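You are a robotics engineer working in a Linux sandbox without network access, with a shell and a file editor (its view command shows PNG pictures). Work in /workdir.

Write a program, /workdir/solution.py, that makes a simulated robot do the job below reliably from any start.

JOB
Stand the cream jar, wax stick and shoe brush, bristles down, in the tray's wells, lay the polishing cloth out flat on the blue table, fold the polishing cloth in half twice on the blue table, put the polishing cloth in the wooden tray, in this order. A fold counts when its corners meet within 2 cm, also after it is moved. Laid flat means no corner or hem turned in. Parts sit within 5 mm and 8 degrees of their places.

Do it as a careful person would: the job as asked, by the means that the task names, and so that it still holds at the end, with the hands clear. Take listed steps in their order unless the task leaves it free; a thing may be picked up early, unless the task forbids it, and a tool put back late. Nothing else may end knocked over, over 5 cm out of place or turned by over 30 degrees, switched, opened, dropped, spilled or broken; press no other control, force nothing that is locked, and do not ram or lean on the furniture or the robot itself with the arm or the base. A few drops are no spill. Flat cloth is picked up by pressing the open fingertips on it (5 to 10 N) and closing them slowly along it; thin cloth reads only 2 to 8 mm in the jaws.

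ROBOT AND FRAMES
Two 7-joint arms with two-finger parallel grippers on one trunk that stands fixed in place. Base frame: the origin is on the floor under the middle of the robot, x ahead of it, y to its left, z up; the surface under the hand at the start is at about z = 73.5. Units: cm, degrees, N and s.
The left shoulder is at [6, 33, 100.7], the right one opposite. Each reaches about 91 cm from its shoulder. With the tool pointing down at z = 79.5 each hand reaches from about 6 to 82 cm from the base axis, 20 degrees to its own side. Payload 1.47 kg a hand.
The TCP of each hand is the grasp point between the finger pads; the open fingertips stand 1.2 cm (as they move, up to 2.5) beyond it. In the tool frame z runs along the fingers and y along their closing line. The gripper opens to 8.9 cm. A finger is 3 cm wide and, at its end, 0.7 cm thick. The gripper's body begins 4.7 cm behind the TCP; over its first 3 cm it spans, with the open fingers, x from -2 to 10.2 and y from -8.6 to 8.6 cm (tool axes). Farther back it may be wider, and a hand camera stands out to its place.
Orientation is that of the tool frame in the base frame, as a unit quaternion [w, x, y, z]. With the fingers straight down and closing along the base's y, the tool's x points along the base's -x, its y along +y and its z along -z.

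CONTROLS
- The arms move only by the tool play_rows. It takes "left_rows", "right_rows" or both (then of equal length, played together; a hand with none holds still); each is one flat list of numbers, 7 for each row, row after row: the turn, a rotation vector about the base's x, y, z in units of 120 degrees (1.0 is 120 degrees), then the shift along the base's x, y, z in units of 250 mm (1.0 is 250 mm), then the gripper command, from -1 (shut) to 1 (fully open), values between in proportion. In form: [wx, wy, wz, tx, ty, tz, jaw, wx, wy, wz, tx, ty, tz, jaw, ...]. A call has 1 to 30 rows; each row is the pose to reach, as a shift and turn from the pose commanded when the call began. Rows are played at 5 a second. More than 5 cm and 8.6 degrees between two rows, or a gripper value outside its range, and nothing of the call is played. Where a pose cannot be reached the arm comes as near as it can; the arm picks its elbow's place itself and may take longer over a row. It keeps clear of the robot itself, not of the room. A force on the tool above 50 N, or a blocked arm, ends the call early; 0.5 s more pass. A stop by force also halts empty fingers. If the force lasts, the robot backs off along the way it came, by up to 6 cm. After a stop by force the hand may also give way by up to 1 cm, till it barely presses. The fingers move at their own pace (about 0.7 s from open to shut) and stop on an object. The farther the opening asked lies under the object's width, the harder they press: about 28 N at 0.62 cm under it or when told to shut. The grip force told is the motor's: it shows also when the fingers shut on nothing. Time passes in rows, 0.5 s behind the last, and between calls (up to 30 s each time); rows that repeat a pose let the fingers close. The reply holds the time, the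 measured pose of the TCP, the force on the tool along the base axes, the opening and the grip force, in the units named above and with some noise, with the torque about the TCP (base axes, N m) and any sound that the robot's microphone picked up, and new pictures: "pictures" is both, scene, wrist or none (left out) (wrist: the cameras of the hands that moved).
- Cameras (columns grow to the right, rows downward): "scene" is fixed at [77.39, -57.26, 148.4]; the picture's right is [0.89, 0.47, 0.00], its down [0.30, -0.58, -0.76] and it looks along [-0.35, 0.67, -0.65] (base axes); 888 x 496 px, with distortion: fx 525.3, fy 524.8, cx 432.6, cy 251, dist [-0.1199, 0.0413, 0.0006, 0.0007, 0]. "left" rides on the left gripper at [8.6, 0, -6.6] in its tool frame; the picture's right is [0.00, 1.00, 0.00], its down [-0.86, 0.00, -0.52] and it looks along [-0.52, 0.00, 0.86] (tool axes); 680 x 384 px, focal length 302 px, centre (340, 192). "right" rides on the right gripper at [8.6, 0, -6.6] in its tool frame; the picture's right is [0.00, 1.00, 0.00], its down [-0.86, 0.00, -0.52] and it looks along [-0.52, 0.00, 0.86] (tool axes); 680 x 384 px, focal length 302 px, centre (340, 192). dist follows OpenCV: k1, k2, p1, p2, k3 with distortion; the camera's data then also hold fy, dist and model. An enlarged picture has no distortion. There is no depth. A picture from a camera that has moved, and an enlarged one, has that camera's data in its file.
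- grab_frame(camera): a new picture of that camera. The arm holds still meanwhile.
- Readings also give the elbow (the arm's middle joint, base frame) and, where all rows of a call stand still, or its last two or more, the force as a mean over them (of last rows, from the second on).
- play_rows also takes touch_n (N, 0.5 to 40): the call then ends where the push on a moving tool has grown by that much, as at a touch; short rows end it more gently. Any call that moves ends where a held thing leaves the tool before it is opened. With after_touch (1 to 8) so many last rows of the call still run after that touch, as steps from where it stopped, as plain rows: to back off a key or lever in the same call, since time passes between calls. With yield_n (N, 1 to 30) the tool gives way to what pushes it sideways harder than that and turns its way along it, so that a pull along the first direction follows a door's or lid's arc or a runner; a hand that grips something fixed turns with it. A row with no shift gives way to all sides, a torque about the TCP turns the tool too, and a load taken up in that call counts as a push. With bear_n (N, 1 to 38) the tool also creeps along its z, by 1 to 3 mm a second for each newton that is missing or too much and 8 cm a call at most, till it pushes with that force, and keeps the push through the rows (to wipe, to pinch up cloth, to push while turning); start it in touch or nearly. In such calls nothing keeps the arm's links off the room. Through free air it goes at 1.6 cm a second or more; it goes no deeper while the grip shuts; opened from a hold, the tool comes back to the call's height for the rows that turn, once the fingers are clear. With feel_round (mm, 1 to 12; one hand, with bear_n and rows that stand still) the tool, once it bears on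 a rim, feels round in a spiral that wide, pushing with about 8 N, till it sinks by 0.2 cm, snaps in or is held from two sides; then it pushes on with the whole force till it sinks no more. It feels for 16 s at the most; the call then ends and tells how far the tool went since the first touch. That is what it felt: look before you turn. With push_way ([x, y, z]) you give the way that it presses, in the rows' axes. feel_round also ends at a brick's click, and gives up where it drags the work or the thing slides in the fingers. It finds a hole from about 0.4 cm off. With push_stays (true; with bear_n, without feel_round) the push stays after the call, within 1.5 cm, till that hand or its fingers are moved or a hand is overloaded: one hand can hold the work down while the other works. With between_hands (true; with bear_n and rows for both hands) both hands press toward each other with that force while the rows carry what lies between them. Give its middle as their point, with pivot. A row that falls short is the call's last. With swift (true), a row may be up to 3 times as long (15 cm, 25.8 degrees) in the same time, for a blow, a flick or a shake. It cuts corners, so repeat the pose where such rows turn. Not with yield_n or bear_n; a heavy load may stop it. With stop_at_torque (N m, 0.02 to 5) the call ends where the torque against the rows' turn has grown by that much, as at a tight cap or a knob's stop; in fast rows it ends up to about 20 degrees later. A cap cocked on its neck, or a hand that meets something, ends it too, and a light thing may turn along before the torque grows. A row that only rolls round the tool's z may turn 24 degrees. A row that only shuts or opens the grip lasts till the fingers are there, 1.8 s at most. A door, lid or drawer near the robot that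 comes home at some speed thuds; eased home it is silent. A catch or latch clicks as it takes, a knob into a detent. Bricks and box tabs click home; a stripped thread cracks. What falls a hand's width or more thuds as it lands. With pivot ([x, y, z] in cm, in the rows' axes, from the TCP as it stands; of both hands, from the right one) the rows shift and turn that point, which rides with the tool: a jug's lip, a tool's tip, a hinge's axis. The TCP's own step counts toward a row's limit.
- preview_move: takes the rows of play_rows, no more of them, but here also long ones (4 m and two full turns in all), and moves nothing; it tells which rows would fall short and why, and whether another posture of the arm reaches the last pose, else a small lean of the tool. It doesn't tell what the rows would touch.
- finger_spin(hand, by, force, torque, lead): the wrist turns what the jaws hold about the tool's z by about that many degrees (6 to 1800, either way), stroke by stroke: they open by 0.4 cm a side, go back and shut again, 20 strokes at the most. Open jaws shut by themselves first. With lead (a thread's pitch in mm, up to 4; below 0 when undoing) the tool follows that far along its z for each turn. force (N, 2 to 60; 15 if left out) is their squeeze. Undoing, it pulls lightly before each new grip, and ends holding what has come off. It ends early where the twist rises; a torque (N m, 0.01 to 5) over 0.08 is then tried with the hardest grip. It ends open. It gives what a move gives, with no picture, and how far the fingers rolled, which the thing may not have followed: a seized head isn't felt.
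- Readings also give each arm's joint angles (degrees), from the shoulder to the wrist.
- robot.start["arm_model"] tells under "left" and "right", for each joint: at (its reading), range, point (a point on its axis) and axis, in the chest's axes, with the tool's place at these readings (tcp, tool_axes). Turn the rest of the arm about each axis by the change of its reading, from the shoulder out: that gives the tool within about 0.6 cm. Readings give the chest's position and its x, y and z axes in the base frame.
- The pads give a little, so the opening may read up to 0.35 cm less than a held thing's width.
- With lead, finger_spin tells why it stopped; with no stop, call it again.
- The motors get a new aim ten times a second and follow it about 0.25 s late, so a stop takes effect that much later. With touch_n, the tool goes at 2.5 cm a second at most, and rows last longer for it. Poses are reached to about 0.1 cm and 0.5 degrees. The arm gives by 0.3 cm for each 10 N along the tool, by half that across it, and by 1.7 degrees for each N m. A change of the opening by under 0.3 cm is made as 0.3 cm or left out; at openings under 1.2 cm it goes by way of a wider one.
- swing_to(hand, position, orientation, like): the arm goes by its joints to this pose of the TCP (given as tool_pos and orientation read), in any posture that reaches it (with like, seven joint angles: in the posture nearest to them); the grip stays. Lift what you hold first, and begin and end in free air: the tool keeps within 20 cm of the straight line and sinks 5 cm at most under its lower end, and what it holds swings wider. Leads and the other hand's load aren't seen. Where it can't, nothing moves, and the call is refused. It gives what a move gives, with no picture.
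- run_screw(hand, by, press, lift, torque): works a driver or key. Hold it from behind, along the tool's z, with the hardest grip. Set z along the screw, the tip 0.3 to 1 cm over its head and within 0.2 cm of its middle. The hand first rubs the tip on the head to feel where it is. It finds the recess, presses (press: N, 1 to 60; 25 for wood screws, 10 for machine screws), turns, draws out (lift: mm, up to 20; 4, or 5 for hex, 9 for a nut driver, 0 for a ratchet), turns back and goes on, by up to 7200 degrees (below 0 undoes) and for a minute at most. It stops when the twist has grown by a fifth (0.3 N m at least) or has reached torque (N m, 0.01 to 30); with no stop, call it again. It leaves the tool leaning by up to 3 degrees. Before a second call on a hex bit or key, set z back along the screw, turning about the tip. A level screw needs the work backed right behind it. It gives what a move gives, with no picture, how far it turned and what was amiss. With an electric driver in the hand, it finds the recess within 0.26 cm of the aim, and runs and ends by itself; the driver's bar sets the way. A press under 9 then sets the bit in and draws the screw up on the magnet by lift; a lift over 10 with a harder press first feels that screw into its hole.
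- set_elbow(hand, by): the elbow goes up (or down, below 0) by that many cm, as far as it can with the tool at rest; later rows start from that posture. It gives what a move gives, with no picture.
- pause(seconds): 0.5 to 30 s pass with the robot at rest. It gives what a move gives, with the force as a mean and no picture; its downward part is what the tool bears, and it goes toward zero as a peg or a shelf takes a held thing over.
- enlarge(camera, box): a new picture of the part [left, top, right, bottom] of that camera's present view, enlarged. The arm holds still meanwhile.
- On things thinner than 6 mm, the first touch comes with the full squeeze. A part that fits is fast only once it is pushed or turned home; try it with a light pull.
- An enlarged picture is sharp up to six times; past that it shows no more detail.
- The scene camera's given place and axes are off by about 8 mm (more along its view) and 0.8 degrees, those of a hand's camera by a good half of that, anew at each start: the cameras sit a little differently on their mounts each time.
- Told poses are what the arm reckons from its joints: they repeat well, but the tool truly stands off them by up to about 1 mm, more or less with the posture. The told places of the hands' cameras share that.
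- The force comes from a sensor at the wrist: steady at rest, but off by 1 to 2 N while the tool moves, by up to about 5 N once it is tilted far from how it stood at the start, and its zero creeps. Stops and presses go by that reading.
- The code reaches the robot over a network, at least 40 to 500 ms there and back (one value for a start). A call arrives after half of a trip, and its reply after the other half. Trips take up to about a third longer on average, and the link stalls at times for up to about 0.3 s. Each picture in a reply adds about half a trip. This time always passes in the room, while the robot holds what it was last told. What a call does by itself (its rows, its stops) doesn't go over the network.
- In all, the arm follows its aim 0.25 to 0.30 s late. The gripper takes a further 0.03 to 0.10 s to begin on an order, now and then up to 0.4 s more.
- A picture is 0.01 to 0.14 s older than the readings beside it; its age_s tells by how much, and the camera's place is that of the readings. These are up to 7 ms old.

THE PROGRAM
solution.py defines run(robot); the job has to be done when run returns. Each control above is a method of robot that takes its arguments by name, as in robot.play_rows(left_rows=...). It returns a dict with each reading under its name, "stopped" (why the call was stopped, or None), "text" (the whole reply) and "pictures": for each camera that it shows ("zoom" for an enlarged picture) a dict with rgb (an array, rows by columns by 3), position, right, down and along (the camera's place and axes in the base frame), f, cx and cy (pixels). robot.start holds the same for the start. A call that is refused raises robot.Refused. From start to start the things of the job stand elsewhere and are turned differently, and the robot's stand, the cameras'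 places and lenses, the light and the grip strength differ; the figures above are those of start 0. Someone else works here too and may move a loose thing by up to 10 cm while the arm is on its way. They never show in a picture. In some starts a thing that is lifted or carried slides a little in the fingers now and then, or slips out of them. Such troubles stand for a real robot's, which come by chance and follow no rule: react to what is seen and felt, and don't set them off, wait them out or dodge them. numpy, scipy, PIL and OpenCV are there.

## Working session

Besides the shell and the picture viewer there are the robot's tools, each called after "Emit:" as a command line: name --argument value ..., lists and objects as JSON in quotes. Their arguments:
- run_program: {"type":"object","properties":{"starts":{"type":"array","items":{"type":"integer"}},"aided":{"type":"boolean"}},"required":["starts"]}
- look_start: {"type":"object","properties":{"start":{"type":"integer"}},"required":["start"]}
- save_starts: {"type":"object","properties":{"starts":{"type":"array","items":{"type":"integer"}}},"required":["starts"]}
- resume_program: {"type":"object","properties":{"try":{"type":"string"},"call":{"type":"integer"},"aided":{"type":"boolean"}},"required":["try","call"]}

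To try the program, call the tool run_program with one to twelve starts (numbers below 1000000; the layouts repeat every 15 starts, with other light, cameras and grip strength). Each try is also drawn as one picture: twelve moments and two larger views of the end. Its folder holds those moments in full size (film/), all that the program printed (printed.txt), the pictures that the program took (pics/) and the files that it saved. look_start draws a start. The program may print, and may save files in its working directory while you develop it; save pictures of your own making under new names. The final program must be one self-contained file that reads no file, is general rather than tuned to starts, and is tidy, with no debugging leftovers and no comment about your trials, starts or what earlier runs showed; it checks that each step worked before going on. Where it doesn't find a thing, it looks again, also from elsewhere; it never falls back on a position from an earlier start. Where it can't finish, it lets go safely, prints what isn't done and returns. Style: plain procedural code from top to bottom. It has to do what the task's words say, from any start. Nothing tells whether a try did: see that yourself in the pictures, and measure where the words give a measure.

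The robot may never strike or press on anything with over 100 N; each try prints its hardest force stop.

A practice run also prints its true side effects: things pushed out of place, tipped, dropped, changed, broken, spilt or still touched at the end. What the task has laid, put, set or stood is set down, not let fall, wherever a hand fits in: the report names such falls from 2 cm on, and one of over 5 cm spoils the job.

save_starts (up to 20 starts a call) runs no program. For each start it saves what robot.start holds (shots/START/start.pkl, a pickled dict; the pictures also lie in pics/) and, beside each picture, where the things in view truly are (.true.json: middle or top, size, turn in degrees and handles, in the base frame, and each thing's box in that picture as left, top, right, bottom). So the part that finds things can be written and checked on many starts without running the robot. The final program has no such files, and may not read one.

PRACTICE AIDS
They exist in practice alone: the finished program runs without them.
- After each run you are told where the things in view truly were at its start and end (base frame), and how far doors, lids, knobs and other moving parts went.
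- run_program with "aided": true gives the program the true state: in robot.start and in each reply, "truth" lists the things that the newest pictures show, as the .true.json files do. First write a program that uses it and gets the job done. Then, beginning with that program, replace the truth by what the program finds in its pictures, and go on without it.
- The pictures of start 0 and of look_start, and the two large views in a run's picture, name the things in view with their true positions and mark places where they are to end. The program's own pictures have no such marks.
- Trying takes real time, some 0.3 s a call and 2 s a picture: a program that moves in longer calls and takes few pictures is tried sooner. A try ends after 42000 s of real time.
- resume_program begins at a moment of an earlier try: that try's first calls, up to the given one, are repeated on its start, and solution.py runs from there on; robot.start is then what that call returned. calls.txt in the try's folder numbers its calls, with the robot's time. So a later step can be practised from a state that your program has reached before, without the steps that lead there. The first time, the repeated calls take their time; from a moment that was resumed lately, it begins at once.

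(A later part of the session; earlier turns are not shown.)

Emit:
run_program --starts '[45,46,47,48,49,51,53,54,55,57,66,68]' --aided true

```text
start 45: the program ran to its end; ended at 1895 s after 911 calls; force stops 0; side effects: none; picture: runs/082_start45/film.png
truly, at the start (base frame, cm): shoe brush middle [71.0, 24.0, 75.2], turned -90.0 degrees; cream jar middle [75.2, 15.1, 75.5], turned -47.0 degrees; wax stick middle [76.1, 22.1, 76.4], turned -179.0 degrees; polishing cloth middle [77.2, -7.7, 75.4], its own corners [[71.5, 2.2, 73.6], [76.1, -6.4, 73.6], [88.1, -13.0, 70.6], [70.2, -8.4, 73.8]], 25% lying open; blue table top [59.0, 0.5, 73.5], turned 0.0 degrees; wooden tray top [48.5, 20.0, 74.1], turned -90.0 degrees; ninth strap end middle [58.6, -38.8, 82.3], turned to 125.0 degrees (shut 0.0, open 125.0); guide plate middle [29.0, 59.5, 75.3], turned -90.0 degrees; top plate middle [37.2, 59.5, 75.8], turned -90.0 degrees; first strap end middle [62.2, -38.3, 82.2], turned to 125.0 degrees (shut 0.0, open 125.0); second strap end middle [64.5, -38.3, 82.2], turned to 125.0 degrees (shut 0.0, open 125.0); medium punch middle [33.2, 44.0, 76.5], turned -90.0 degrees; medium punch middle [37.6, 44.0, 76.5], turned -90.0 degrees; die base middle [46.5, 59.5, 78.6], turned -90.0 degrees; large punch middle [42.0, 44.0, 76.5], turned -90.0 degrees; small punch middle [35.4, 40.0, 76.5], turned -90.0 degrees
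truly, at the end (base frame, cm): shoe brush middle [61.8, 24.8, 75.8], turned -90.0 degrees; cream jar middle [61.7, 16.8, 76.1], turned -137.0 degrees; wax stick middle [61.7, 12.1, 77.0], turned 92.0 degrees; polishing cloth middle [48.8, 19.8, 74.5], its own corners [[42.2, 27.1, 74.2], [42.0, 27.2, 74.7], [41.9, 26.9, 74.8], [42.4, 26.9, 75.5]], 26% lying open; blue table top [59.0, 0.5, 73.5], turned 0.0 degrees; wooden tray top [48.5, 20.0, 74.1], turned -90.0 degrees; small punch middle [35.4, 40.0, 76.5], turned -90.0 degrees; small punch middle [39.8, 40.0, 76.5], turned -90.0 degrees; medium punch middle [37.6, 44.0, 76.5], turned -90.0 degrees; medium punch middle [33.2, 44.0, 76.5], turned -90.0 degrees; small punch middle [44.2, 40.0, 76.5], turned -90.0 degrees; large punch middle [42.0, 44.0, 76.5], turned -90.0 degrees; medium punch middle [46.4, 44.0, 76.5], turned -90.0 degrees; medium punch middle [48.6, 40.0, 76.5], turned -90.0 degrees; small punch middle [50.8, 44.0, 76.5], turned -90.0 degrees; punch rack middle [42.0, 42.0, 74.6], turned -90.0 degrees
truly, parts that move: ninth strap end turns from 0 (shut) to 125 (open) degrees: 125 at the start, 125 to 125 on the way, 125 at the end; first strap end turns from 0 (shut) to 125 (open) degrees: 125 at the start, 125 to 125 on the way, 125 at the end; second strap end turns from 0 (shut) to 125 (open) degrees: 125 at the start, 125 to 125 on the way, 125 at the end; eighth strap end turns from 0 (shut) to 125 (open) degrees: 125 at the start, 125 to 125 on the way, 125 at the end; fourth strap end turns from 0 (shut) to 125 (open) degrees: 125 at the start, 125 to 125 on the way, 125 at the end; fifth strap end turns from 0 (shut) to 125 (open) degrees: 125 at the start, 125 to 125 on the way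, 125 at the end; seventh strap end turns from 0 (shut) to 125 (open) degrees: 125 at the start, 125 to 125 on the way, 125 at the end; sixth strap end turns from 0 (shut) to 125 (open) degrees: 125 at the start, 125 to 125 on the way, 125 at the end
t 1894.6

start 46: the program ran to its end; ended at 591 s after 323 calls; force stops 0; side effects: none; picture: runs/082_start46/film.png
truly, at the start (base frame, cm): shoe brush middle [75.9, 37.6, 75.2], turned 32.0 degrees; cream jar middle [76.0, 16.3, 75.5], turned 49.0 degrees; wax stick middle [66.1, -6.2, 76.4], turned -87.0 degrees; polishing cloth middle [73.0, -2.6, 75.9], its own corners [[70.3, 7.6, 73.6], [71.5, -3.2, 73.6], [82.5, -8.7, 75.2], [67.8, -1.5, 73.6]], 18% lying open; blue table top [59.0, 5.5, 73.5], turned 0.0 degrees; wooden tray top [48.5, 25.0, 74.1], turned -90.0 degrees; guide plate middle [29.0, 64.5, 75.3], turned -90.0 degrees; top plate middle [37.2, 64.5, 75.8], turned -90.0 degrees; rib rest middle [29.0, 64.5, 74.1], turned -90.0 degrees; medium punch middle [33.2, 49.0, 76.5], turned -90.0 degrees; medium punch middle [37.6, 49.0, 76.5], turned -90.0 degrees; large punch middle [42.0, 49.0, 76.5], turned -90.0 degrees; small punch middle [35.4, 45.0, 76.5], turned -90.0 degrees; die base middle [46.5, 64.5, 78.6], turned -90.0 degrees; small punch middle [39.8, 45.0, 76.5], turned -90.0 degrees; medium punch middle [46.4, 49.0, 76.5], turned -90.0 degrees
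truly, at the end (base frame, cm): shoe brush middle [61.8, 29.7, 75.8], turned -91.0 degrees; cream jar middle [61.7, 21.9, 76.1], turned 20.0 degrees; wax stick middle [61.7, 17.1, 77.0], turned 168.0 degrees; polishing cloth middle [49.0, 25.3, 74.5], its own corners [[41.7, 32.0, 74.2], [41.6, 32.1, 74.4], [42.1, 32.6, 74.6], [42.3, 32.3, 74.8]], 27% lying open; blue table top [59.0, 5.5, 73.5], turned 0.0 degrees; wooden tray top [48.5, 25.0, 74.1], turned -90.0 degrees; small punch middle [35.4, 45.0, 76.5], turned -90.0 degrees; small punch middle [39.8, 45.0, 76.5], turned -90.0 degrees; medium punch middle [37.6, 49.0, 76.5], turned -90.0 degrees; small punch middle [44.2, 45.0, 76.5], turned -90.0 degrees; medium punch middle [33.2, 49.0, 76.5], turned -90.0 degrees; large punch middle [42.0, 49.0, 76.5], turned -90.0 degrees; medium punch middle [46.4, 49.0, 76.5], turned -90.0 degrees; medium punch middle [48.6, 45.0, 76.5], turned -90.0 degrees; punch rack middle [42.0, 47.0, 74.6], turned -90.0 degrees; small punch middle [50.8, 49.0, 76.5], turned -90.0 degrees
truly, parts that move: ninth strap end turns from 0 (shut) to 125 (open) degrees: 125 at the start, 125 to 125 on the way, 125 at the end; first strap end turns from 0 (shut) to 125 (open) degrees: 125 at the start, 125 to 125 on the way, 125 at the end; eighth strap end turns from 0 (shut) to 125 (open) degrees: 125 at the start, 125 to 125 on the way, 125 at the end; second strap end turns from 0 (shut) to 125 (open) degrees: 125 at the start, 125 to 125 on the way, 125 at the end; third strap end turns from 0 (shut) to 125 (open) degrees: 125 at the start, 125 to 125 on the way, 125 at the end; seventh strap end turns from 0 (shut) to 125 (open) degrees: 125 at the start, 125 to 125 on the way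, 125 at the end; sixth strap end turns from 0 (shut) to 125 (open) degrees: 125 at the start, 125 to 125 on the way, 125 at the end; fourth strap end turns from 0 (shut) to 125 (open) degrees: 125 at the start, 125 to 125 on the way, 125 at the end
t 590.6

start 47: the program ran to its end; ended at 933 s after 425 calls; force stops 0; side effects: none; picture: runs/082_start47/film.png
truly, at the start (base frame, cm): shoe brush middle [65.9, 1.7, 75.2], turned 147.0 degrees; cream jar middle [70.6, 29.3, 75.5], turned 35.0 degrees; wax stick middle [69.6, 22.3, 76.4], turned -26.0 degrees; polishing cloth middle [81.1, -12.8, 75.2], its own corners [[78.6, -1.9, 73.6], [81.9, -11.7, 73.6], [87.3, -21.4, 68.1], [73.6, -14.4, 73.6]], 19% lying open; blue table top [59.0, 0.5, 73.5], turned 0.0 degrees; wooden tray top [48.5, 20.0, 74.1], turned -90.0 degrees; top plate middle [37.2, 59.5, 75.8], turned -90.0 degrees; guide plate middle [29.0, 59.5, 75.3], turned -90.0 degrees; rib rest middle [29.0, 59.5, 74.1], turned -90.0 degrees; medium punch middle [33.2, 44.0, 76.5], turned -90.0 degrees; die base middle [46.5, 59.5, 78.6], turned -90.0 degrees; medium punch middle [37.6, 44.0, 76.5], turned -90.0 degrees; ninth strap end middle [58.6, -38.8, 82.3], turned to 125.0 degrees (shut 0.0, open 125.0); large punch middle [42.0, 44.0, 76.5], turned -90.0 degrees; small punch middle [35.4, 40.0, 76.5], turned -90.0 degrees; medium punch middle [46.4, 44.0, 76.5], turned -90.0 degrees
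truly, at the end (base frame, cm): shoe brush middle [61.9, 24.7, 75.8], turned -90.0 degrees; cream jar middle [61.7, 16.8, 76.1], turned 45.0 degrees; wax stick middle [61.8, 12.1, 77.0], turned -115.0 degrees; polishing cloth middle [48.9, 20.3, 74.6], its own corners [[41.3, 27.2, 74.6], [42.0, 27.2, 74.2], [41.8, 27.0, 74.2], [42.9, 27.3, 75.1]], 26% lying open; blue table top [59.0, 0.5, 73.5], turned 0.0 degrees; wooden tray top [48.5, 20.0, 74.1], turned -90.0 degrees; small punch middle [35.4, 40.0, 76.5], turned -90.0 degrees; small punch middle [39.8, 40.0, 76.5], turned -90.0 degrees; medium punch middle [37.6, 44.0, 76.5], turned -90.0 degrees; medium punch middle [33.2, 44.0, 76.5], turned -90.0 degrees; small punch middle [44.2, 40.0, 76.5], turned -90.0 degrees; large punch middle [42.0, 44.0, 76.5], turned -90.0 degrees; medium punch middle [46.4, 44.0, 76.5], turned -90.0 degrees; medium punch middle [48.6, 40.0, 76.5], turned -90.0 degrees; small punch middle [50.8, 44.0, 76.5], turned -90.0 degrees; punch rack middle [42.0, 42.0, 74.6], turned -90.0 degrees
truly, parts that move: ninth strap end turns from 0 (shut) to 125 (open) degrees: 125 at the start, 125 to 125 on the way, 125 at the end; first strap end turns from 0 (shut) to 125 (open) degrees: 125 at the start, 125 to 125 on the way, 125 at the end; second strap end turns from 0 (shut) to 125 (open) degrees: 125 at the start, 125 to 125 on the way, 125 at the end; eighth strap end turns from 0 (shut) to 125 (open) degrees: 125 at the start, 125 to 125 on the way, 125 at the end; third strap end turns from 0 (shut) to 125 (open) degrees: 125 at the start, 125 to 125 on the way, 125 at the end; fourth strap end turns from 0 (shut) to 125 (open) degrees: 125 at the start, 125 to 125 on the way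, 125 at the end; fifth strap end turns from 0 (shut) to 125 (open) degrees: 125 at the start, 125 to 125 on the way, 125 at the end; seventh strap end turns from 0 (shut) to 125 (open) degrees: 125 at the start, 125 to 125 on the way, 125 at the end
t 933.3

start 48: the program ran to its end; ended at 710 s after 342 calls; force stops 0; side effects: none; picture: runs/082_start48/film.png
truly, at the start (base frame, cm): shoe brush middle [75.7, -3.3, 75.2], turned -40.0 degrees; cream jar middle [71.9, -20.2, 75.5], turned 167.0 degrees; wax stick middle [52.4, -11.0, 76.4], turned 103.0 degrees; polishing cloth middle [67.2, -18.1, 75.4], its own corners [[65.7, -7.0, 73.6], [68.6, -16.3, 73.6], [76.6, -29.5, 74.0], [58.5, -17.2, 73.7]], 29% lying open; blue table top [59.0, -9.5, 73.5], turned 0.0 degrees; wooden tray top [48.5, 10.0, 74.1], turned -90.0 degrees; top plate middle [37.2, 49.5, 75.8], turned -90.0 degrees; die base middle [46.5, 49.5, 78.6], turned -90.0 degrees; guide plate middle [29.0, 49.5, 75.3], turned -90.0 degrees; medium punch middle [37.6, 34.0, 76.5], turned -90.0 degrees; large punch middle [42.0, 34.0, 76.5], turned -90.0 degrees; medium punch middle [46.4, 34.0, 76.5], turned -90.0 degrees; medium punch middle [33.2, 34.0, 76.5], turned -90.0 degrees; small punch middle [50.8, 34.0, 76.5], turned -90.0 degrees; cutting pad middle [56.5, 49.5, 73.9], turned -90.0 degrees; small punch middle [39.8, 30.0, 76.5], turned -90.0 degrees
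truly, at the end (base frame, cm): shoe brush middle [61.8, 14.6, 75.8], turned -90.0 degrees; cream jar middle [61.8, 7.0, 76.1], turned -105.0 degrees; wax stick middle [61.7, 2.1, 77.0], turned 14.0 degrees; polishing cloth middle [48.9, 10.5, 74.6], its own corners [[42.4, 15.0, 74.2], [43.4, 16.4, 75.4], [41.5, 17.4, 74.6], [42.3, 17.8, 74.3]], 27% lying open; blue table top [59.0, -9.5, 73.5], turned 0.0 degrees; wooden tray top [48.5, 10.0, 74.1], turned -90.0 degrees; medium punch middle [37.6, 34.0, 76.5], turned -90.0 degrees; medium punch middle [33.2, 34.0, 76.5], turned -90.0 degrees; large punch middle [42.0, 34.0, 76.5], turned -90.0 degrees; small punch middle [35.4, 30.0, 76.5], turned -90.0 degrees; small punch middle [39.8, 30.0, 76.5], turned -90.0 degrees; medium punch middle [46.4, 34.0, 76.5], turned -90.0 degrees; top plate middle [37.2, 49.5, 75.8], turned -90.0 degrees; small punch middle [44.2, 30.0, 76.5], turned -90.0 degrees; guide plate middle [29.0, 49.5, 75.3], turned -90.0 degrees; small punch middle [50.8, 34.0, 76.5], turned -90.0 degrees
truly, parts that move: first strap end turns from 0 (shut) to 125 (open) degrees: 125 at the start, 125 to 125 on the way, 125 at the end; ninth strap end turns from 0 (shut) to 125 (open) degrees: 125 at the start, 125 to 125 on the way, 125 at the end; second strap end turns from 0 (shut) to 125 (open) degrees: 125 at the start, 125 to 125 on the way, 125 at the end; third strap end turns from 0 (shut) to 125 (open) degrees: 125 at the start, 125 to 125 on the way, 125 at the end; fourth strap end turns from 0 (shut) to 125 (open) degrees: 125 at the start, 125 to 125 on the way, 125 at the end; fifth strap end turns from 0 (shut) to 125 (open) degrees: 125 at the start, 125 to 125 on the way, 125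 at the end; sixth strap end turns from 0 (shut) to 125 (open) degrees: 125 at the start, 125 to 125 on the way, 125 at the end; eighth strap end turns from 0 (shut) to 125 (open) degrees: 125 at the start, 125 to 125 on the way, 125 at the end
t 709.8

start 49: the program ran to its end; ended at 935 s after 452 calls; force stops 0; side effects: none; picture: runs/082_start49/film.png
truly, at the start (base frame, cm): shoe brush middle [74.9, 19.0, 75.2], turned 50.0 degrees; cream jar middle [66.7, 6.1, 75.5], turned 164.0 degrees; wax stick middle [69.4, 30.2, 76.4], turned -64.0 degrees; polishing cloth middle [76.6, -6.1, 75.2], its own corners [[73.5, 3.8, 73.6], [76.9, -4.7, 73.6], [86.9, -15.0, 73.4], [70.6, -2.5, 73.8]], 20% lying open; blue table top [59.0, 5.5, 73.5], turned 0.0 degrees; wooden tray top [48.5, 25.0, 74.1], turned -90.0 degrees; wooden tray middle [52.0, 25.0, 74.8], turned -90.0 degrees; small punch middle [39.8, 45.0, 76.5], turned -90.0 degrees; small punch middle [44.2, 45.0, 76.5], turned -90.0 degrees; small punch middle [35.4, 45.0, 76.5], turned -90.0 degrees; medium punch middle [48.6, 45.0, 76.5], turned -90.0 degrees; ninth strap end middle [58.6, -33.8, 82.3], turned to 125.0 degrees (shut 0.0, open 125.0); medium punch middle [37.6, 49.0, 76.5], turned -90.0 degrees; large punch middle [42.0, 49.0, 76.5], turned -90.0 degrees; medium punch middle [46.4, 49.0, 76.5], turned -90.0 degrees; medium punch middle [33.2, 49.0, 76.5], turned -90.0 degrees
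truly, at the end (base frame, cm): shoe brush middle [61.8, 29.7, 75.8], turned -90.0 degrees; cream jar middle [61.8, 22.0, 76.1], turned 75.0 degrees; wax stick middle [61.8, 17.1, 77.0], turned -153.0 degrees; polishing cloth middle [48.7, 25.7, 74.6], its own corners [[41.2, 32.1, 74.2], [42.6, 32.2, 75.1], [41.0, 32.3, 74.7], [41.3, 32.5, 74.6]], 26% lying open; blue table top [59.0, 5.5, 73.5], turned 0.0 degrees; wooden tray top [48.5, 25.0, 74.1], turned -90.0 degrees; small punch middle [35.4, 45.0, 76.5], turned -90.0 degrees; small punch middle [39.8, 45.0, 76.5], turned -90.0 degrees; medium punch middle [37.6, 49.0, 76.5], turned -90.0 degrees; small punch middle [44.2, 45.0, 76.5], turned -90.0 degrees; medium punch middle [33.2, 49.0, 76.5], turned -90.0 degrees; large punch middle [42.0, 49.0, 76.5], turned -90.0 degrees; medium punch middle [46.4, 49.0, 76.5], turned -90.0 degrees; medium punch middle [48.6, 45.0, 76.5], turned -90.0 degrees; punch rack middle [42.0, 47.0, 74.6], turned -90.0 degrees; small punch middle [50.8, 49.0, 76.5], turned -90.0 degrees
truly, parts that move: ninth strap end turns from 0 (shut) to 125 (open) degrees: 125 at the start, 125 to 125 on the way, 125 at the end; eighth strap end turns from 0 (shut) to 125 (open) degrees: 125 at the start, 125 to 125 on the way, 125 at the end; seventh strap end turns from 0 (shut) to 125 (open) degrees: 125 at the start, 125 to 125 on the way, 125 at the end; sixth strap end turns from 0 (shut) to 125 (open) degrees: 125 at the start, 125 to 125 on the way, 125 at the end; fourth strap end turns from 0 (shut) to 125 (open) degrees: 125 at the start, 125 to 125 on the way, 125 at the end; fifth strap end turns from 0 (shut) to 125 (open) degrees: 125 at the start, 125 to 125 on the way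, 125 at the end; first strap end turns from 0 (shut) to 125 (open) degrees: 125 at the start, 125 to 125 on the way, 125 at the end; second strap end turns from 0 (shut) to 125 (open) degrees: 125 at the start, 125 to 125 on the way, 125 at the end
t 935.1

start 51: the program ran to its end; ended at 2191 s after 1100 calls; force stops 0; side effects: none; picture: runs/082_start51/film.png
truly, at the start (base frame, cm): shoe brush middle [70.6, 18.2, 75.2], turned 96.0 degrees; cream jar middle [77.8, 26.6, 75.5], turned 10.0 degrees; wax stick middle [66.6, -8.1, 76.5], turned -152.0 degrees; polishing cloth middle [70.0, -10.6, 75.5], its own corners [[71.4, 2.1, 73.6], [71.2, -10.1, 73.6], [77.7, -22.3, 73.6], [61.8, -7.9, 73.6]], 32% lying open; blue table top [59.0, 0.5, 73.5], turned 0.0 degrees; wooden tray top [48.5, 20.0, 74.1], turned -90.0 degrees; small punch middle [39.8, 40.0, 76.5], turned -90.0 degrees; small punch middle [44.2, 40.0, 76.5], turned -90.0 degrees; small punch middle [35.4, 40.0, 76.5], turned -90.0 degrees; wooden tray middle [52.0, 20.0, 74.8], turned -90.0 degrees; medium punch middle [48.6, 40.0, 76.5], turned -90.0 degrees; medium punch middle [37.6, 44.0, 76.5], turned -90.0 degrees; large punch middle [42.0, 44.0, 76.5], turned -90.0 degrees; medium punch middle [46.4, 44.0, 76.5], turned -90.0 degrees; medium punch middle [33.2, 44.0, 76.5], turned -90.0 degrees; punch rack middle [42.0, 42.0, 74.6], turned -90.0 degrees
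truly, at the end (base frame, cm): shoe brush middle [61.8, 24.6, 75.8], turned 90.0 degrees; cream jar middle [61.8, 16.9, 76.1], turned -80.0 degrees; wax stick middle [61.8, 12.1, 77.0], turned 119.0 degrees; polishing cloth middle [49.6, 19.9, 74.7], its own corners [[42.4, 27.4, 74.9], [42.2, 27.0, 74.3], [42.2, 26.0, 74.3], [48.6, 26.1, 74.8]], 25% lying open; blue table top [59.0, 0.5, 73.5], turned 0.0 degrees; wooden tray top [48.5, 20.0, 74.1], turned -90.0 degrees; small punch middle [35.4, 40.0, 76.5], turned -90.0 degrees; small punch middle [39.8, 40.0, 76.5], turned -90.0 degrees; medium punch middle [37.6, 44.0, 76.5], turned -90.0 degrees; medium punch middle [33.2, 44.0, 76.5], turned -90.0 degrees; small punch middle [44.2, 40.0, 76.5], turned -90.0 degrees; large punch middle [42.0, 44.0, 76.5], turned -90.0 degrees; medium punch middle [46.4, 44.0, 76.5], turned -90.0 degrees; medium punch middle [48.6, 40.0, 76.5], turned -90.0 degrees; small punch middle [50.8, 44.0, 76.5], turned -90.0 degrees; punch rack middle [42.0, 42.0, 74.6], turned -90.0 degrees
truly, parts that move: ninth strap end turns from 0 (shut) to 125 (open) degrees: 125 at the start, 125 to 125 on the way, 125 at the end; eighth strap end turns from 0 (shut) to 125 (open) degrees: 125 at the start, 125 to 125 on the way, 125 at the end; fifth strap end turns from 0 (shut) to 125 (open) degrees: 125 at the start, 125 to 125 on the way, 125 at the end; seventh strap end turns from 0 (shut) to 125 (open) degrees: 125 at the start, 125 to 125 on the way, 125 at the end; sixth strap end turns from 0 (shut) to 125 (open) degrees: 125 at the start, 125 to 125 on the way, 125 at the end; first strap end turns from 0 (shut) to 125 (open) degrees: 125 at the start, 125 to 125 on the way,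 125 at the end; third strap end turns from 0 (shut) to 125 (open) degrees: 125 at the start, 125 to 125 on the way, 125 at the end; fourth strap end turns from 0 (shut) to 125 (open) degrees: 125 at the start, 125 to 125 on the way, 125 at the end
t 2191.0

start 53: the program ran to its end; ended at 641 s after 302 calls; force stops 0; side effects: none; picture: runs/082_start53/film.png
truly, at the start (base frame, cm): shoe brush middle [74.1, 33.0, 75.2], turned 0.0 degrees; cream jar middle [76.7, 25.4, 75.5], turned 70.0 degrees; wax stick middle [67.9, -3.2, 76.4], turned -76.0 degrees; polishing cloth middle [75.5, -14.8, 75.8], its own corners [[79.1, -4.2, 73.8], [73.7, -15.1, 73.6], [82.7, -23.8, 74.2], [74.1, -9.1, 75.7]], 17% lying open; blue table top [59.0, 0.5, 73.5], turned 0.0 degrees; wooden tray top [48.5, 20.0, 74.1], turned -90.0 degrees; top plate middle [37.2, 59.5, 75.8], turned -90.0 degrees; guide plate middle [29.0, 59.5, 75.3], turned -90.0 degrees; medium punch middle [33.2, 44.0, 76.5], turned -90.0 degrees; die base middle [46.5, 59.5, 78.6], turned -90.0 degrees; medium punch middle [37.6, 44.0, 76.5], turned -90.0 degrees; large punch middle [42.0, 44.0, 76.5], turned -90.0 degrees; small punch middle [35.4, 40.0, 76.5], turned -90.0 degrees; medium punch middle [46.4, 44.0, 76.5], turned -90.0 degrees; small punch middle [39.8, 40.0, 76.5], turned -90.0 degrees; small punch middle [44.2, 40.0, 76.5], turned -90.0 degrees
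truly, at the end (base frame, cm): shoe brush middle [61.8, 24.7, 75.8], turned -90.0 degrees; cream jar middle [61.7, 16.9, 76.1], turned 55.0 degrees; wax stick middle [61.8, 12.1, 77.0], turned -166.0 degrees; polishing cloth middle [49.0, 20.3, 74.5], its own corners [[42.0, 27.4, 74.6], [42.1, 27.2, 74.4], [42.3, 27.4, 75.0], [42.2, 27.3, 74.7]], 25% lying open; blue table top [59.0, 0.5, 73.5], turned 0.0 degrees; wooden tray top [48.5, 20.0, 74.1], turned -90.0 degrees; small punch middle [35.4, 40.0, 76.5], turned -90.0 degrees; small punch middle [39.8, 40.0, 76.5], turned -90.0 degrees; medium punch middle [37.6, 44.0, 76.5], turned -90.0 degrees; medium punch middle [33.2, 44.0, 76.5], turned -90.0 degrees; small punch middle [44.2, 40.0, 76.5], turned -90.0 degrees; large punch middle [42.0, 44.0, 76.5], turned -90.0 degrees; medium punch middle [46.4, 44.0, 76.5], turned -90.0 degrees; medium punch middle [48.6, 40.0, 76.5], turned -90.0 degrees; small punch middle [50.8, 44.0, 76.5], turned -90.0 degrees; punch rack middle [42.0, 42.0, 74.6], turned -90.0 degrees
truly, parts that move: ninth strap end turns from 0 (shut) to 125 (open) degrees: 125 at the start, 125 to 125 on the way, 125 at the end; first strap end turns from 0 (shut) to 125 (open) degrees: 125 at the start, 125 to 125 on the way, 125 at the end; second strap end turns from 0 (shut) to 125 (open) degrees: 125 at the start, 125 to 125 on the way, 125 at the end; eighth strap end turns from 0 (shut) to 125 (open) degrees: 125 at the start, 125 to 125 on the way, 125 at the end; third strap end turns from 0 (shut) to 125 (open) degrees: 125 at the start, 125 to 125 on the way, 125 at the end; fourth strap end turns from 0 (shut) to 125 (open) degrees: 125 at the start, 125 to 125 on the way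, 125 at the end; fifth strap end turns from 0 (shut) to 125 (open) degrees: 125 at the start, 125 to 125 on the way, 125 at the end; seventh strap end turns from 0 (shut) to 125 (open) degrees: 125 at the start, 125 to 125 on the way, 125 at the end
t 640.8

start 54: the program ran to its end; ended at 671 s after 335 calls; force stops 0; side effects: none; picture: runs/082_start54/film.png
truly, at the start (base frame, cm): shoe brush middle [78.4, 19.6, 75.2], turned 92.0 degrees; cream jar middle [70.7, 5.9, 75.5], turned 95.0 degrees; wax stick middle [68.9, -0.1, 76.4], turned 51.0 degrees; polishing cloth middle [68.3, -14.4, 75.5], its own corners [[66.0, -3.7, 73.6], [67.8, -12.7, 73.6], [77.4, -23.2, 73.6], [61.4, -13.5, 73.6]], 25% lying open; blue table top [59.0, 0.5, 73.5], turned 0.0 degrees; wooden tray top [48.5, 20.0, 74.1], turned -90.0 degrees; top plate middle [37.2, 59.5, 75.8], turned -90.0 degrees; guide plate middle [29.0, 59.5, 75.3], turned -90.0 degrees; ninth strap end middle [58.6, -38.8, 82.3], turned to 125.0 degrees (shut 0.0, open 125.0); medium punch middle [33.2, 44.0, 76.5], turned -90.0 degrees; medium punch middle [37.6, 44.0, 76.5], turned -90.0 degrees; die base middle [46.5, 59.5, 78.6], turned -90.0 degrees; large punch middle [42.0, 44.0, 76.5], turned -90.0 degrees; small punch middle [35.4, 40.0, 76.5], turned -90.0 degrees; medium punch middle [46.4, 44.0, 76.5], turned -90.0 degrees; small punch middle [39.8, 40.0, 76.5], turned -90.0 degrees
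truly, at the end (base frame, cm): shoe brush middle [61.7, 24.7, 75.8], turned 90.0 degrees; cream jar middle [61.7, 16.9, 76.1], turned -24.0 degrees; wax stick middle [61.7, 12.1, 77.0], turned -69.0 degrees; polishing cloth middle [49.0, 20.4, 74.6], its own corners [[41.8, 27.1, 74.5], [41.9, 27.3, 74.2], [42.2, 27.4, 75.0], [42.2, 27.4, 74.5]], 26% lying open; blue table top [59.0, 0.5, 73.5], turned 0.0 degrees; wooden tray top [48.5, 20.0, 74.1], turned -90.0 degrees; small punch middle [35.4, 40.0, 76.5], turned -90.0 degrees; small punch middle [39.8, 40.0, 76.5], turned -90.0 degrees; medium punch middle [37.6, 44.0, 76.5], turned -90.0 degrees; medium punch middle [33.2, 44.0, 76.5], turned -90.0 degrees; small punch middle [44.2, 40.0, 76.5], turned -90.0 degrees; large punch middle [42.0, 44.0, 76.5], turned -90.0 degrees; medium punch middle [46.4, 44.0, 76.5], turned -90.0 degrees; medium punch middle [48.6, 40.0, 76.5], turned -90.0 degrees; small punch middle [50.8, 44.0, 76.5], turned -90.0 degrees; punch rack middle [42.0, 42.0, 74.6], turned -90.0 degrees
truly, parts that move: ninth strap end turns from 0 (shut) to 125 (open) degrees: 125 at the start, 125 to 125 on the way, 125 at the end; eighth strap end turns from 0 (shut) to 125 (open) degrees: 125 at the start, 125 to 125 on the way, 125 at the end; fifth strap end turns from 0 (shut) to 125 (open) degrees: 125 at the start, 125 to 125 on the way, 125 at the end; seventh strap end turns from 0 (shut) to 125 (open) degrees: 125 at the start, 125 to 125 on the way, 125 at the end; sixth strap end turns from 0 (shut) to 125 (open) degrees: 125 at the start, 125 to 125 on the way, 125 at the end; first strap end turns from 0 (shut) to 125 (open) degrees: 125 at the start, 125 to 125 on the way,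 125 at the end; second strap end turns from 0 (shut) to 125 (open) degrees: 125 at the start, 125 to 125 on the way, 125 at the end; third strap end turns from 0 (shut) to 125 (open) degrees: 125 at the start, 125 to 125 on the way, 125 at the end
t 670.9

start 55: the program ran to its end; ended at 1836 s after 896 calls; force stops 0; side effects: none; picture: runs/082_start55/film.png
truly, at the start (base frame, cm): shoe brush middle [73.2, 26.9, 75.2], turned -159.0 degrees; cream jar middle [64.9, 3.6, 75.5], turned -62.0 degrees; wax stick middle [73.0, 14.8, 76.4], turned 79.0 degrees; polishing cloth middle [80.4, -8.2, 75.6], its own corners [[78.8, 3.9, 73.6], [82.6, -6.0, 73.6], [86.8, -17.2, 67.9], [74.7, -6.6, 75.4]], 18% lying open; blue table top [59.0, 0.5, 73.5], turned 0.0 degrees; wooden tray top [48.5, 20.0, 74.1], turned -90.0 degrees; small punch middle [44.2, 40.0, 76.5], turned -90.0 degrees; small punch middle [39.8, 40.0, 76.5], turned -90.0 degrees; medium punch middle [48.6, 40.0, 76.5], turned -90.0 degrees; small punch middle [35.4, 40.0, 76.5], turned -90.0 degrees; ninth strap end middle [58.6, -38.8, 82.3], turned to 125.0 degrees (shut 0.0, open 125.0); wooden tray middle [52.0, 20.0, 74.8], turned -90.0 degrees; medium punch middle [46.4, 44.0, 76.5], turned -90.0 degrees; large punch middle [42.0, 44.0, 76.5], turned -90.0 degrees; small punch middle [50.8, 44.0, 76.5], turned -90.0 degrees; medium punch middle [37.6, 44.0, 76.5], turned -90.0 degrees
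truly, at the end (base frame, cm): shoe brush middle [61.8, 24.9, 75.8], turned -90.0 degrees; cream jar middle [61.7, 16.9, 76.1], turned -179.0 degrees; wax stick middle [61.8, 12.2, 77.0], turned -11.0 degrees; polishing cloth middle [49.0, 20.3, 74.6], its own corners [[42.4, 27.4, 75.4], [42.1, 27.3, 74.4], [41.9, 27.4, 74.6], [42.0, 27.3, 74.7]], 25% lying open; blue table top [59.0, 0.5, 73.5], turned 0.0 degrees; wooden tray top [48.5, 20.0, 74.1], turned -90.0 degrees; small punch middle [35.4, 40.0, 76.5], turned -90.0 degrees; small punch middle [39.8, 40.0, 76.5], turned -90.0 degrees; medium punch middle [37.6, 44.0, 76.5], turned -90.0 degrees; medium punch middle [33.2, 44.0, 76.5], turned -90.0 degrees; small punch middle [44.2, 40.0, 76.5], turned -90.0 degrees; large punch middle [42.0, 44.0, 76.5], turned -90.0 degrees; medium punch middle [46.4, 44.0, 76.5], turned -90.0 degrees; medium punch middle [48.6, 40.0, 76.5], turned -90.0 degrees; small punch middle [50.8, 44.0, 76.5], turned -90.0 degrees; punch rack middle [42.0, 42.0, 74.6], turned -90.0 degrees
truly, parts that move: ninth strap end turns from 0 (shut) to 125 (open) degrees: 125 at the start, 125 to 125 on the way, 125 at the end; first strap end turns from 0 (shut) to 125 (open) degrees: 125 at the start, 125 to 125 on the way, 125 at the end; second strap end turns from 0 (shut) to 125 (open) degrees: 125 at the start, 125 to 125 on the way, 125 at the end; eighth strap end turns from 0 (shut) to 125 (open) degrees: 125 at the start, 125 to 125 on the way, 125 at the end; third strap end turns from 0 (shut) to 125 (open) degrees: 125 at the start, 125 to 125 on the way, 125 at the end; seventh strap end turns from 0 (shut) to 125 (open) degrees: 125 at the start, 125 to 125 on the way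, 125 at the end; sixth strap end turns from 0 (shut) to 125 (open) degrees: 125 at the start, 125 to 125 on the way, 125 at the end; fourth strap end turns from 0 (shut) to 125 (open) degrees: 125 at the start, 125 to 125 on the way, 125 at the end
t 1836.1

start 57: the program ran to its end; ended at 745 s after 354 calls; force stops 0; side effects: none; picture: runs/082_start57/film.png
truly, at the start (base frame, cm): shoe brush middle [76.9, -9.8, 75.2], turned -32.0 degrees; cream jar middle [72.2, 18.8, 75.5], turned -43.0 degrees; wax stick middle [74.6, 28.5, 76.4], turned -138.0 degrees; polishing cloth middle [67.2, -11.2, 75.8], its own corners [[68.8, 0.6, 74.0], [66.4, -11.3, 73.6], [74.5, -16.0, 73.6], [65.5, -5.5, 77.9]], 18% lying open; blue table top [59.0, 0.5, 73.5], turned 0.0 degrees; wooden tray top [48.5, 20.0, 74.1], turned -90.0 degrees; small punch middle [39.8, 40.0, 76.5], turned -90.0 degrees; small punch middle [44.2, 40.0, 76.5], turned -90.0 degrees; small punch middle [35.4, 40.0, 76.5], turned -90.0 degrees; ninth strap end middle [58.6, -38.8, 82.3], turned to 125.0 degrees (shut 0.0, open 125.0); medium punch middle [48.6, 40.0, 76.5], turned -90.0 degrees; wooden tray middle [52.0, 20.0, 74.8], turned -90.0 degrees; medium punch middle [37.6, 44.0, 76.5], turned -90.0 degrees; large punch middle [42.0, 44.0, 76.5], turned -90.0 degrees; medium punch middle [46.4, 44.0, 76.5], turned -90.0 degrees; medium punch middle [33.2, 44.0, 76.5], turned -90.0 degrees
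truly, at the end (base frame, cm): shoe brush middle [61.8, 24.7, 75.8], turned -90.0 degrees; cream jar middle [61.8, 16.8, 76.1], turned -134.0 degrees; wax stick middle [61.8, 12.1, 77.0], turned 135.0 degrees; polishing cloth middle [48.9, 20.4, 74.6], its own corners [[41.9, 27.0, 74.2], [42.9, 27.2, 74.7], [41.3, 27.3, 74.8], [42.0, 27.3, 74.5]], 26% lying open; blue table top [59.0, 0.5, 73.5], turned 0.0 degrees; wooden tray top [48.5, 20.0, 74.1], turned -90.0 degrees; small punch middle [35.4, 40.0, 76.5], turned -90.0 degrees; small punch middle [39.8, 40.0, 76.5], turned -90.0 degrees; medium punch middle [37.6, 44.0, 76.5], turned -90.0 degrees; medium punch middle [33.2, 44.0, 76.5], turned -90.0 degrees; small punch middle [44.2, 40.0, 76.5], turned -90.0 degrees; large punch middle [42.0, 44.0, 76.5], turned -90.0 degrees; medium punch middle [46.4, 44.0, 76.5], turned -90.0 degrees; medium punch middle [48.6, 40.0, 76.5], turned -90.0 degrees; small punch middle [50.8, 44.0, 76.5], turned -90.0 degrees; punch rack middle [42.0, 42.0, 74.6], turned -90.0 degrees
truly, parts that move: ninth strap end turns from 0 (shut) to 125 (open) degrees: 125 at the start, 125 to 125 on the way, 125 at the end; eighth strap end turns from 0 (shut) to 125 (open) degrees: 125 at the start, 125 to 125 on the way, 125 at the end; third strap end turns from 0 (shut) to 125 (open) degrees: 125 at the start, 125 to 125 on the way, 125 at the end; fourth strap end turns from 0 (shut) to 125 (open) degrees: 125 at the start, 125 to 125 on the way, 125 at the end; fifth strap end turns from 0 (shut) to 125 (open) degrees: 125 at the start, 125 to 125 on the way, 125 at the end; seventh strap end turns from 0 (shut) to 125 (open) degrees: 125 at the start, 125 to 125 on the way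, 125 at the end; sixth strap end turns from 0 (shut) to 125 (open) degrees: 125 at the start, 125 to 125 on the way, 125 at the end; first strap end turns from 0 (shut) to 125 (open) degrees: 125 at the start, 125 to 125 on the way, 125 at the end
t 744.8

start 66: the program ran to its end; ended at 689 s after 375 calls; force stops 0; side effects: none; picture: runs/082_start66/film.png
truly, at the start (base frame, cm): shoe brush middle [70.6, 18.2, 75.2], turned 96.0 degrees; cream jar middle [77.8, 26.6, 75.5], turned 10.0 degrees; wax stick middle [66.6, -8.1, 76.5], turned -152.0 degrees; polishing cloth middle [70.0, -10.6, 75.5], its own corners [[71.4, 2.1, 73.6], [71.2, -10.1, 73.6], [77.7, -22.3, 73.6], [61.8, -7.9, 73.6]], 32% lying open; blue table top [59.0, 0.5, 73.5], turned 0.0 degrees; wooden tray top [48.5, 20.0, 74.1], turned -90.0 degrees; top plate middle [37.2, 59.5, 75.8], turned -90.0 degrees; guide plate middle [29.0, 59.5, 75.3], turned -90.0 degrees; eighth strap end middle [58.6, -45.2, 82.3], turned to 125.0 degrees (shut 0.0, open 125.0); medium punch middle [33.2, 44.0, 76.5], turned -90.0 degrees; medium punch middle [37.6, 44.0, 76.5], turned -90.0 degrees; die base middle [46.5, 59.5, 78.6], turned -90.0 degrees; large punch middle [42.0, 44.0, 76.5], turned -90.0 degrees; seventh strap end middle [62.9, -45.6, 82.2], turned to 125.0 degrees (shut 0.0, open 125.0); small punch middle [35.4, 40.0, 76.5], turned -90.0 degrees; medium punch middle [46.4, 44.0, 76.5], turned -90.0 degrees
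truly, at the end (base frame, cm): shoe brush middle [61.8, 24.7, 75.8], turned 90.0 degrees; cream jar middle [61.8, 17.0, 76.1], turned -19.0 degrees; wax stick middle [61.6, 12.2, 77.0], turned 147.0 degrees; polishing cloth middle [49.2, 19.8, 74.8], its own corners [[56.2, 25.8, 74.6], [56.5, 25.8, 74.3], [56.6, 25.9, 74.2], [53.9, 24.6, 74.2]], 24% lying open; blue table top [59.0, 0.5, 73.5], turned 0.0 degrees; wooden tray top [48.5, 20.0, 74.1], turned -90.0 degrees; small punch middle [35.4, 40.0, 76.5], turned -90.0 degrees; small punch middle [39.8, 40.0, 76.5], turned -90.0 degrees; medium punch middle [37.6, 44.0, 76.5], turned -90.0 degrees; medium punch middle [33.2, 44.0, 76.5], turned -90.0 degrees; small punch middle [44.2, 40.0, 76.5], turned -90.0 degrees; large punch middle [42.0, 44.0, 76.5], turned -90.0 degrees; medium punch middle [46.4, 44.0, 76.5], turned -90.0 degrees; medium punch middle [48.6, 40.0, 76.5], turned -90.0 degrees; small punch middle [50.8, 44.0, 76.5], turned -90.0 degrees; punch rack middle [42.0, 42.0, 74.6], turned -90.0 degrees
truly, parts that move: eighth strap end turns from 0 (shut) to 125 (open) degrees: 125 at the start, 125 to 125 on the way, 125 at the end; seventh strap end turns from 0 (shut) to 125 (open) degrees: 125 at the start, 125 to 125 on the way, 125 at the end; ninth strap end turns from 0 (shut) to 125 (open) degrees: 125 at the start, 125 to 125 on the way, 125 at the end; first strap end turns from 0 (shut) to 125 (open) degrees: 125 at the start, 125 to 125 on the way, 125 at the end; second strap end turns from 0 (shut) to 125 (open) degrees: 125 at the start, 125 to 125 on the way, 125 at the end; third strap end turns from 0 (shut) to 125 (open) degrees: 125 at the start, 125 to 125 on the way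, 125 at the end; fourth strap end turns from 0 (shut) to 125 (open) degrees: 125 at the start, 125 to 125 on the way, 125 at the end; fifth strap end turns from 0 (shut) to 125 (open) degrees: 125 at the start, 125 to 125 on the way, 125 at the end
t 689.1

start 68: the program ran to its end; ended at 322 s after 128 calls; force stops 0; side effects: none; picture: runs/082_start68/film.png
truly, at the start (base frame, cm): shoe brush middle [74.1, 33.0, 75.2], turned 0.0 degrees; cream jar middle [76.7, 25.4, 75.5], turned 70.0 degrees; wax stick middle [67.9, -3.2, 76.4], turned -76.0 degrees; polishing cloth middle [75.5, -14.8, 75.8], its own corners [[79.1, -4.2, 73.8], [73.7, -15.1, 73.6], [82.7, -23.8, 74.2], [74.1, -9.1, 75.7]], 17% lying open; blue table top [59.0, 0.5, 73.5], turned 0.0 degrees; wooden tray top [48.5, 20.0, 74.1], turned -90.0 degrees; top plate middle [37.2, 59.5, 75.8], turned -90.0 degrees; guide plate middle [29.0, 59.5, 75.3], turned -90.0 degrees; medium punch middle [33.2, 44.0, 76.5], turned -90.0 degrees; medium punch middle [37.6, 44.0, 76.5], turned -90.0 degrees; die base middle [46.5, 59.5, 78.6], turned -90.0 degrees; large punch middle [42.0, 44.0, 76.5], turned -90.0 degrees; small punch middle [35.4, 40.0, 76.5], turned -90.0 degrees; medium punch middle [46.4, 44.0, 76.5], turned -90.0 degrees; small punch middle [39.8, 40.0, 76.5], turned -90.0 degrees; small punch middle [44.2, 40.0, 76.5], turned -90.0 degrees
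truly, at the end (base frame, cm): shoe brush middle [52.5, -1.1, 76.6], turned -84.0 degrees; cream jar middle [54.3, 10.1, 76.1], turned -36.0 degrees; wax stick middle [52.3, 5.8, 77.0], turned 171.0 degrees; polishing cloth middle [75.5, -14.8, 75.8], its own corners [[79.1, -4.2, 73.8], [73.7, -15.1, 73.6], [82.7, -23.8, 74.2], [74.1, -9.1, 75.7]], 17% lying open; blue table top [59.0, 0.5, 73.5], turned 0.0 degrees; wooden tray top [43.4, 18.1, 74.1], turned -114.0 degrees; small punch middle [35.4, 40.0, 76.5], turned -90.0 degrees; small punch middle [39.8, 40.0, 76.5], turned -90.0 degrees; medium punch middle [37.6, 44.0, 76.5], turned -90.0 degrees; medium punch middle [33.2, 44.0, 76.5], turned -90.0 degrees; small punch middle [44.2, 40.0, 76.5], turned -90.0 degrees; large punch middle [42.0, 44.0, 76.5], turned -90.0 degrees; medium punch middle [46.4, 44.0, 76.5], turned -90.0 degrees; medium punch middle [48.6, 40.0, 76.5], turned -90.0 degrees; small punch middle [50.8, 44.0, 76.5], turned -90.0 degrees; punch rack middle [42.0, 42.0, 74.6], turned -90.0 degrees
truly, parts that move: ninth strap end turns from 0 (shut) to 125 (open) degrees: 125 at the start, 125 to 125 on the way, 125 at the end; eighth strap end turns from 0 (shut) to 125 (open) degrees: 125 at the start, 125 to 125 on the way, 125 at the end; third strap end turns from 0 (shut) to 125 (open) degrees: 125 at the start, 125 to 125 on the way, 125 at the end; fourth strap end turns from 0 (shut) to 125 (open) degrees: 125 at the start, 125 to 125 on the way, 125 at the end; fifth strap end turns from 0 (shut) to 125 (open) degrees: 125 at the start, 125 to 125 on the way, 125 at the end; seventh strap end turns from 0 (shut) to 125 (open) degrees: 125 at the start, 125 to 125 on the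 way, 125 at the end; sixth strap end turns from 0 (shut) to 125 (open) degrees: 125 at the start, 125 to 125 on the way, 125 at the end; first strap end turns from 0 (shut) to 125 (open) degrees: 125 at the start, 125 to 125 on the way, 125 at the end
t 321.6
Not done: stand the shoe brush in its well
Not done: lay the cloth out flat
Not done: fold the cloth in half twice
Not done: put the cloth in the tray
```

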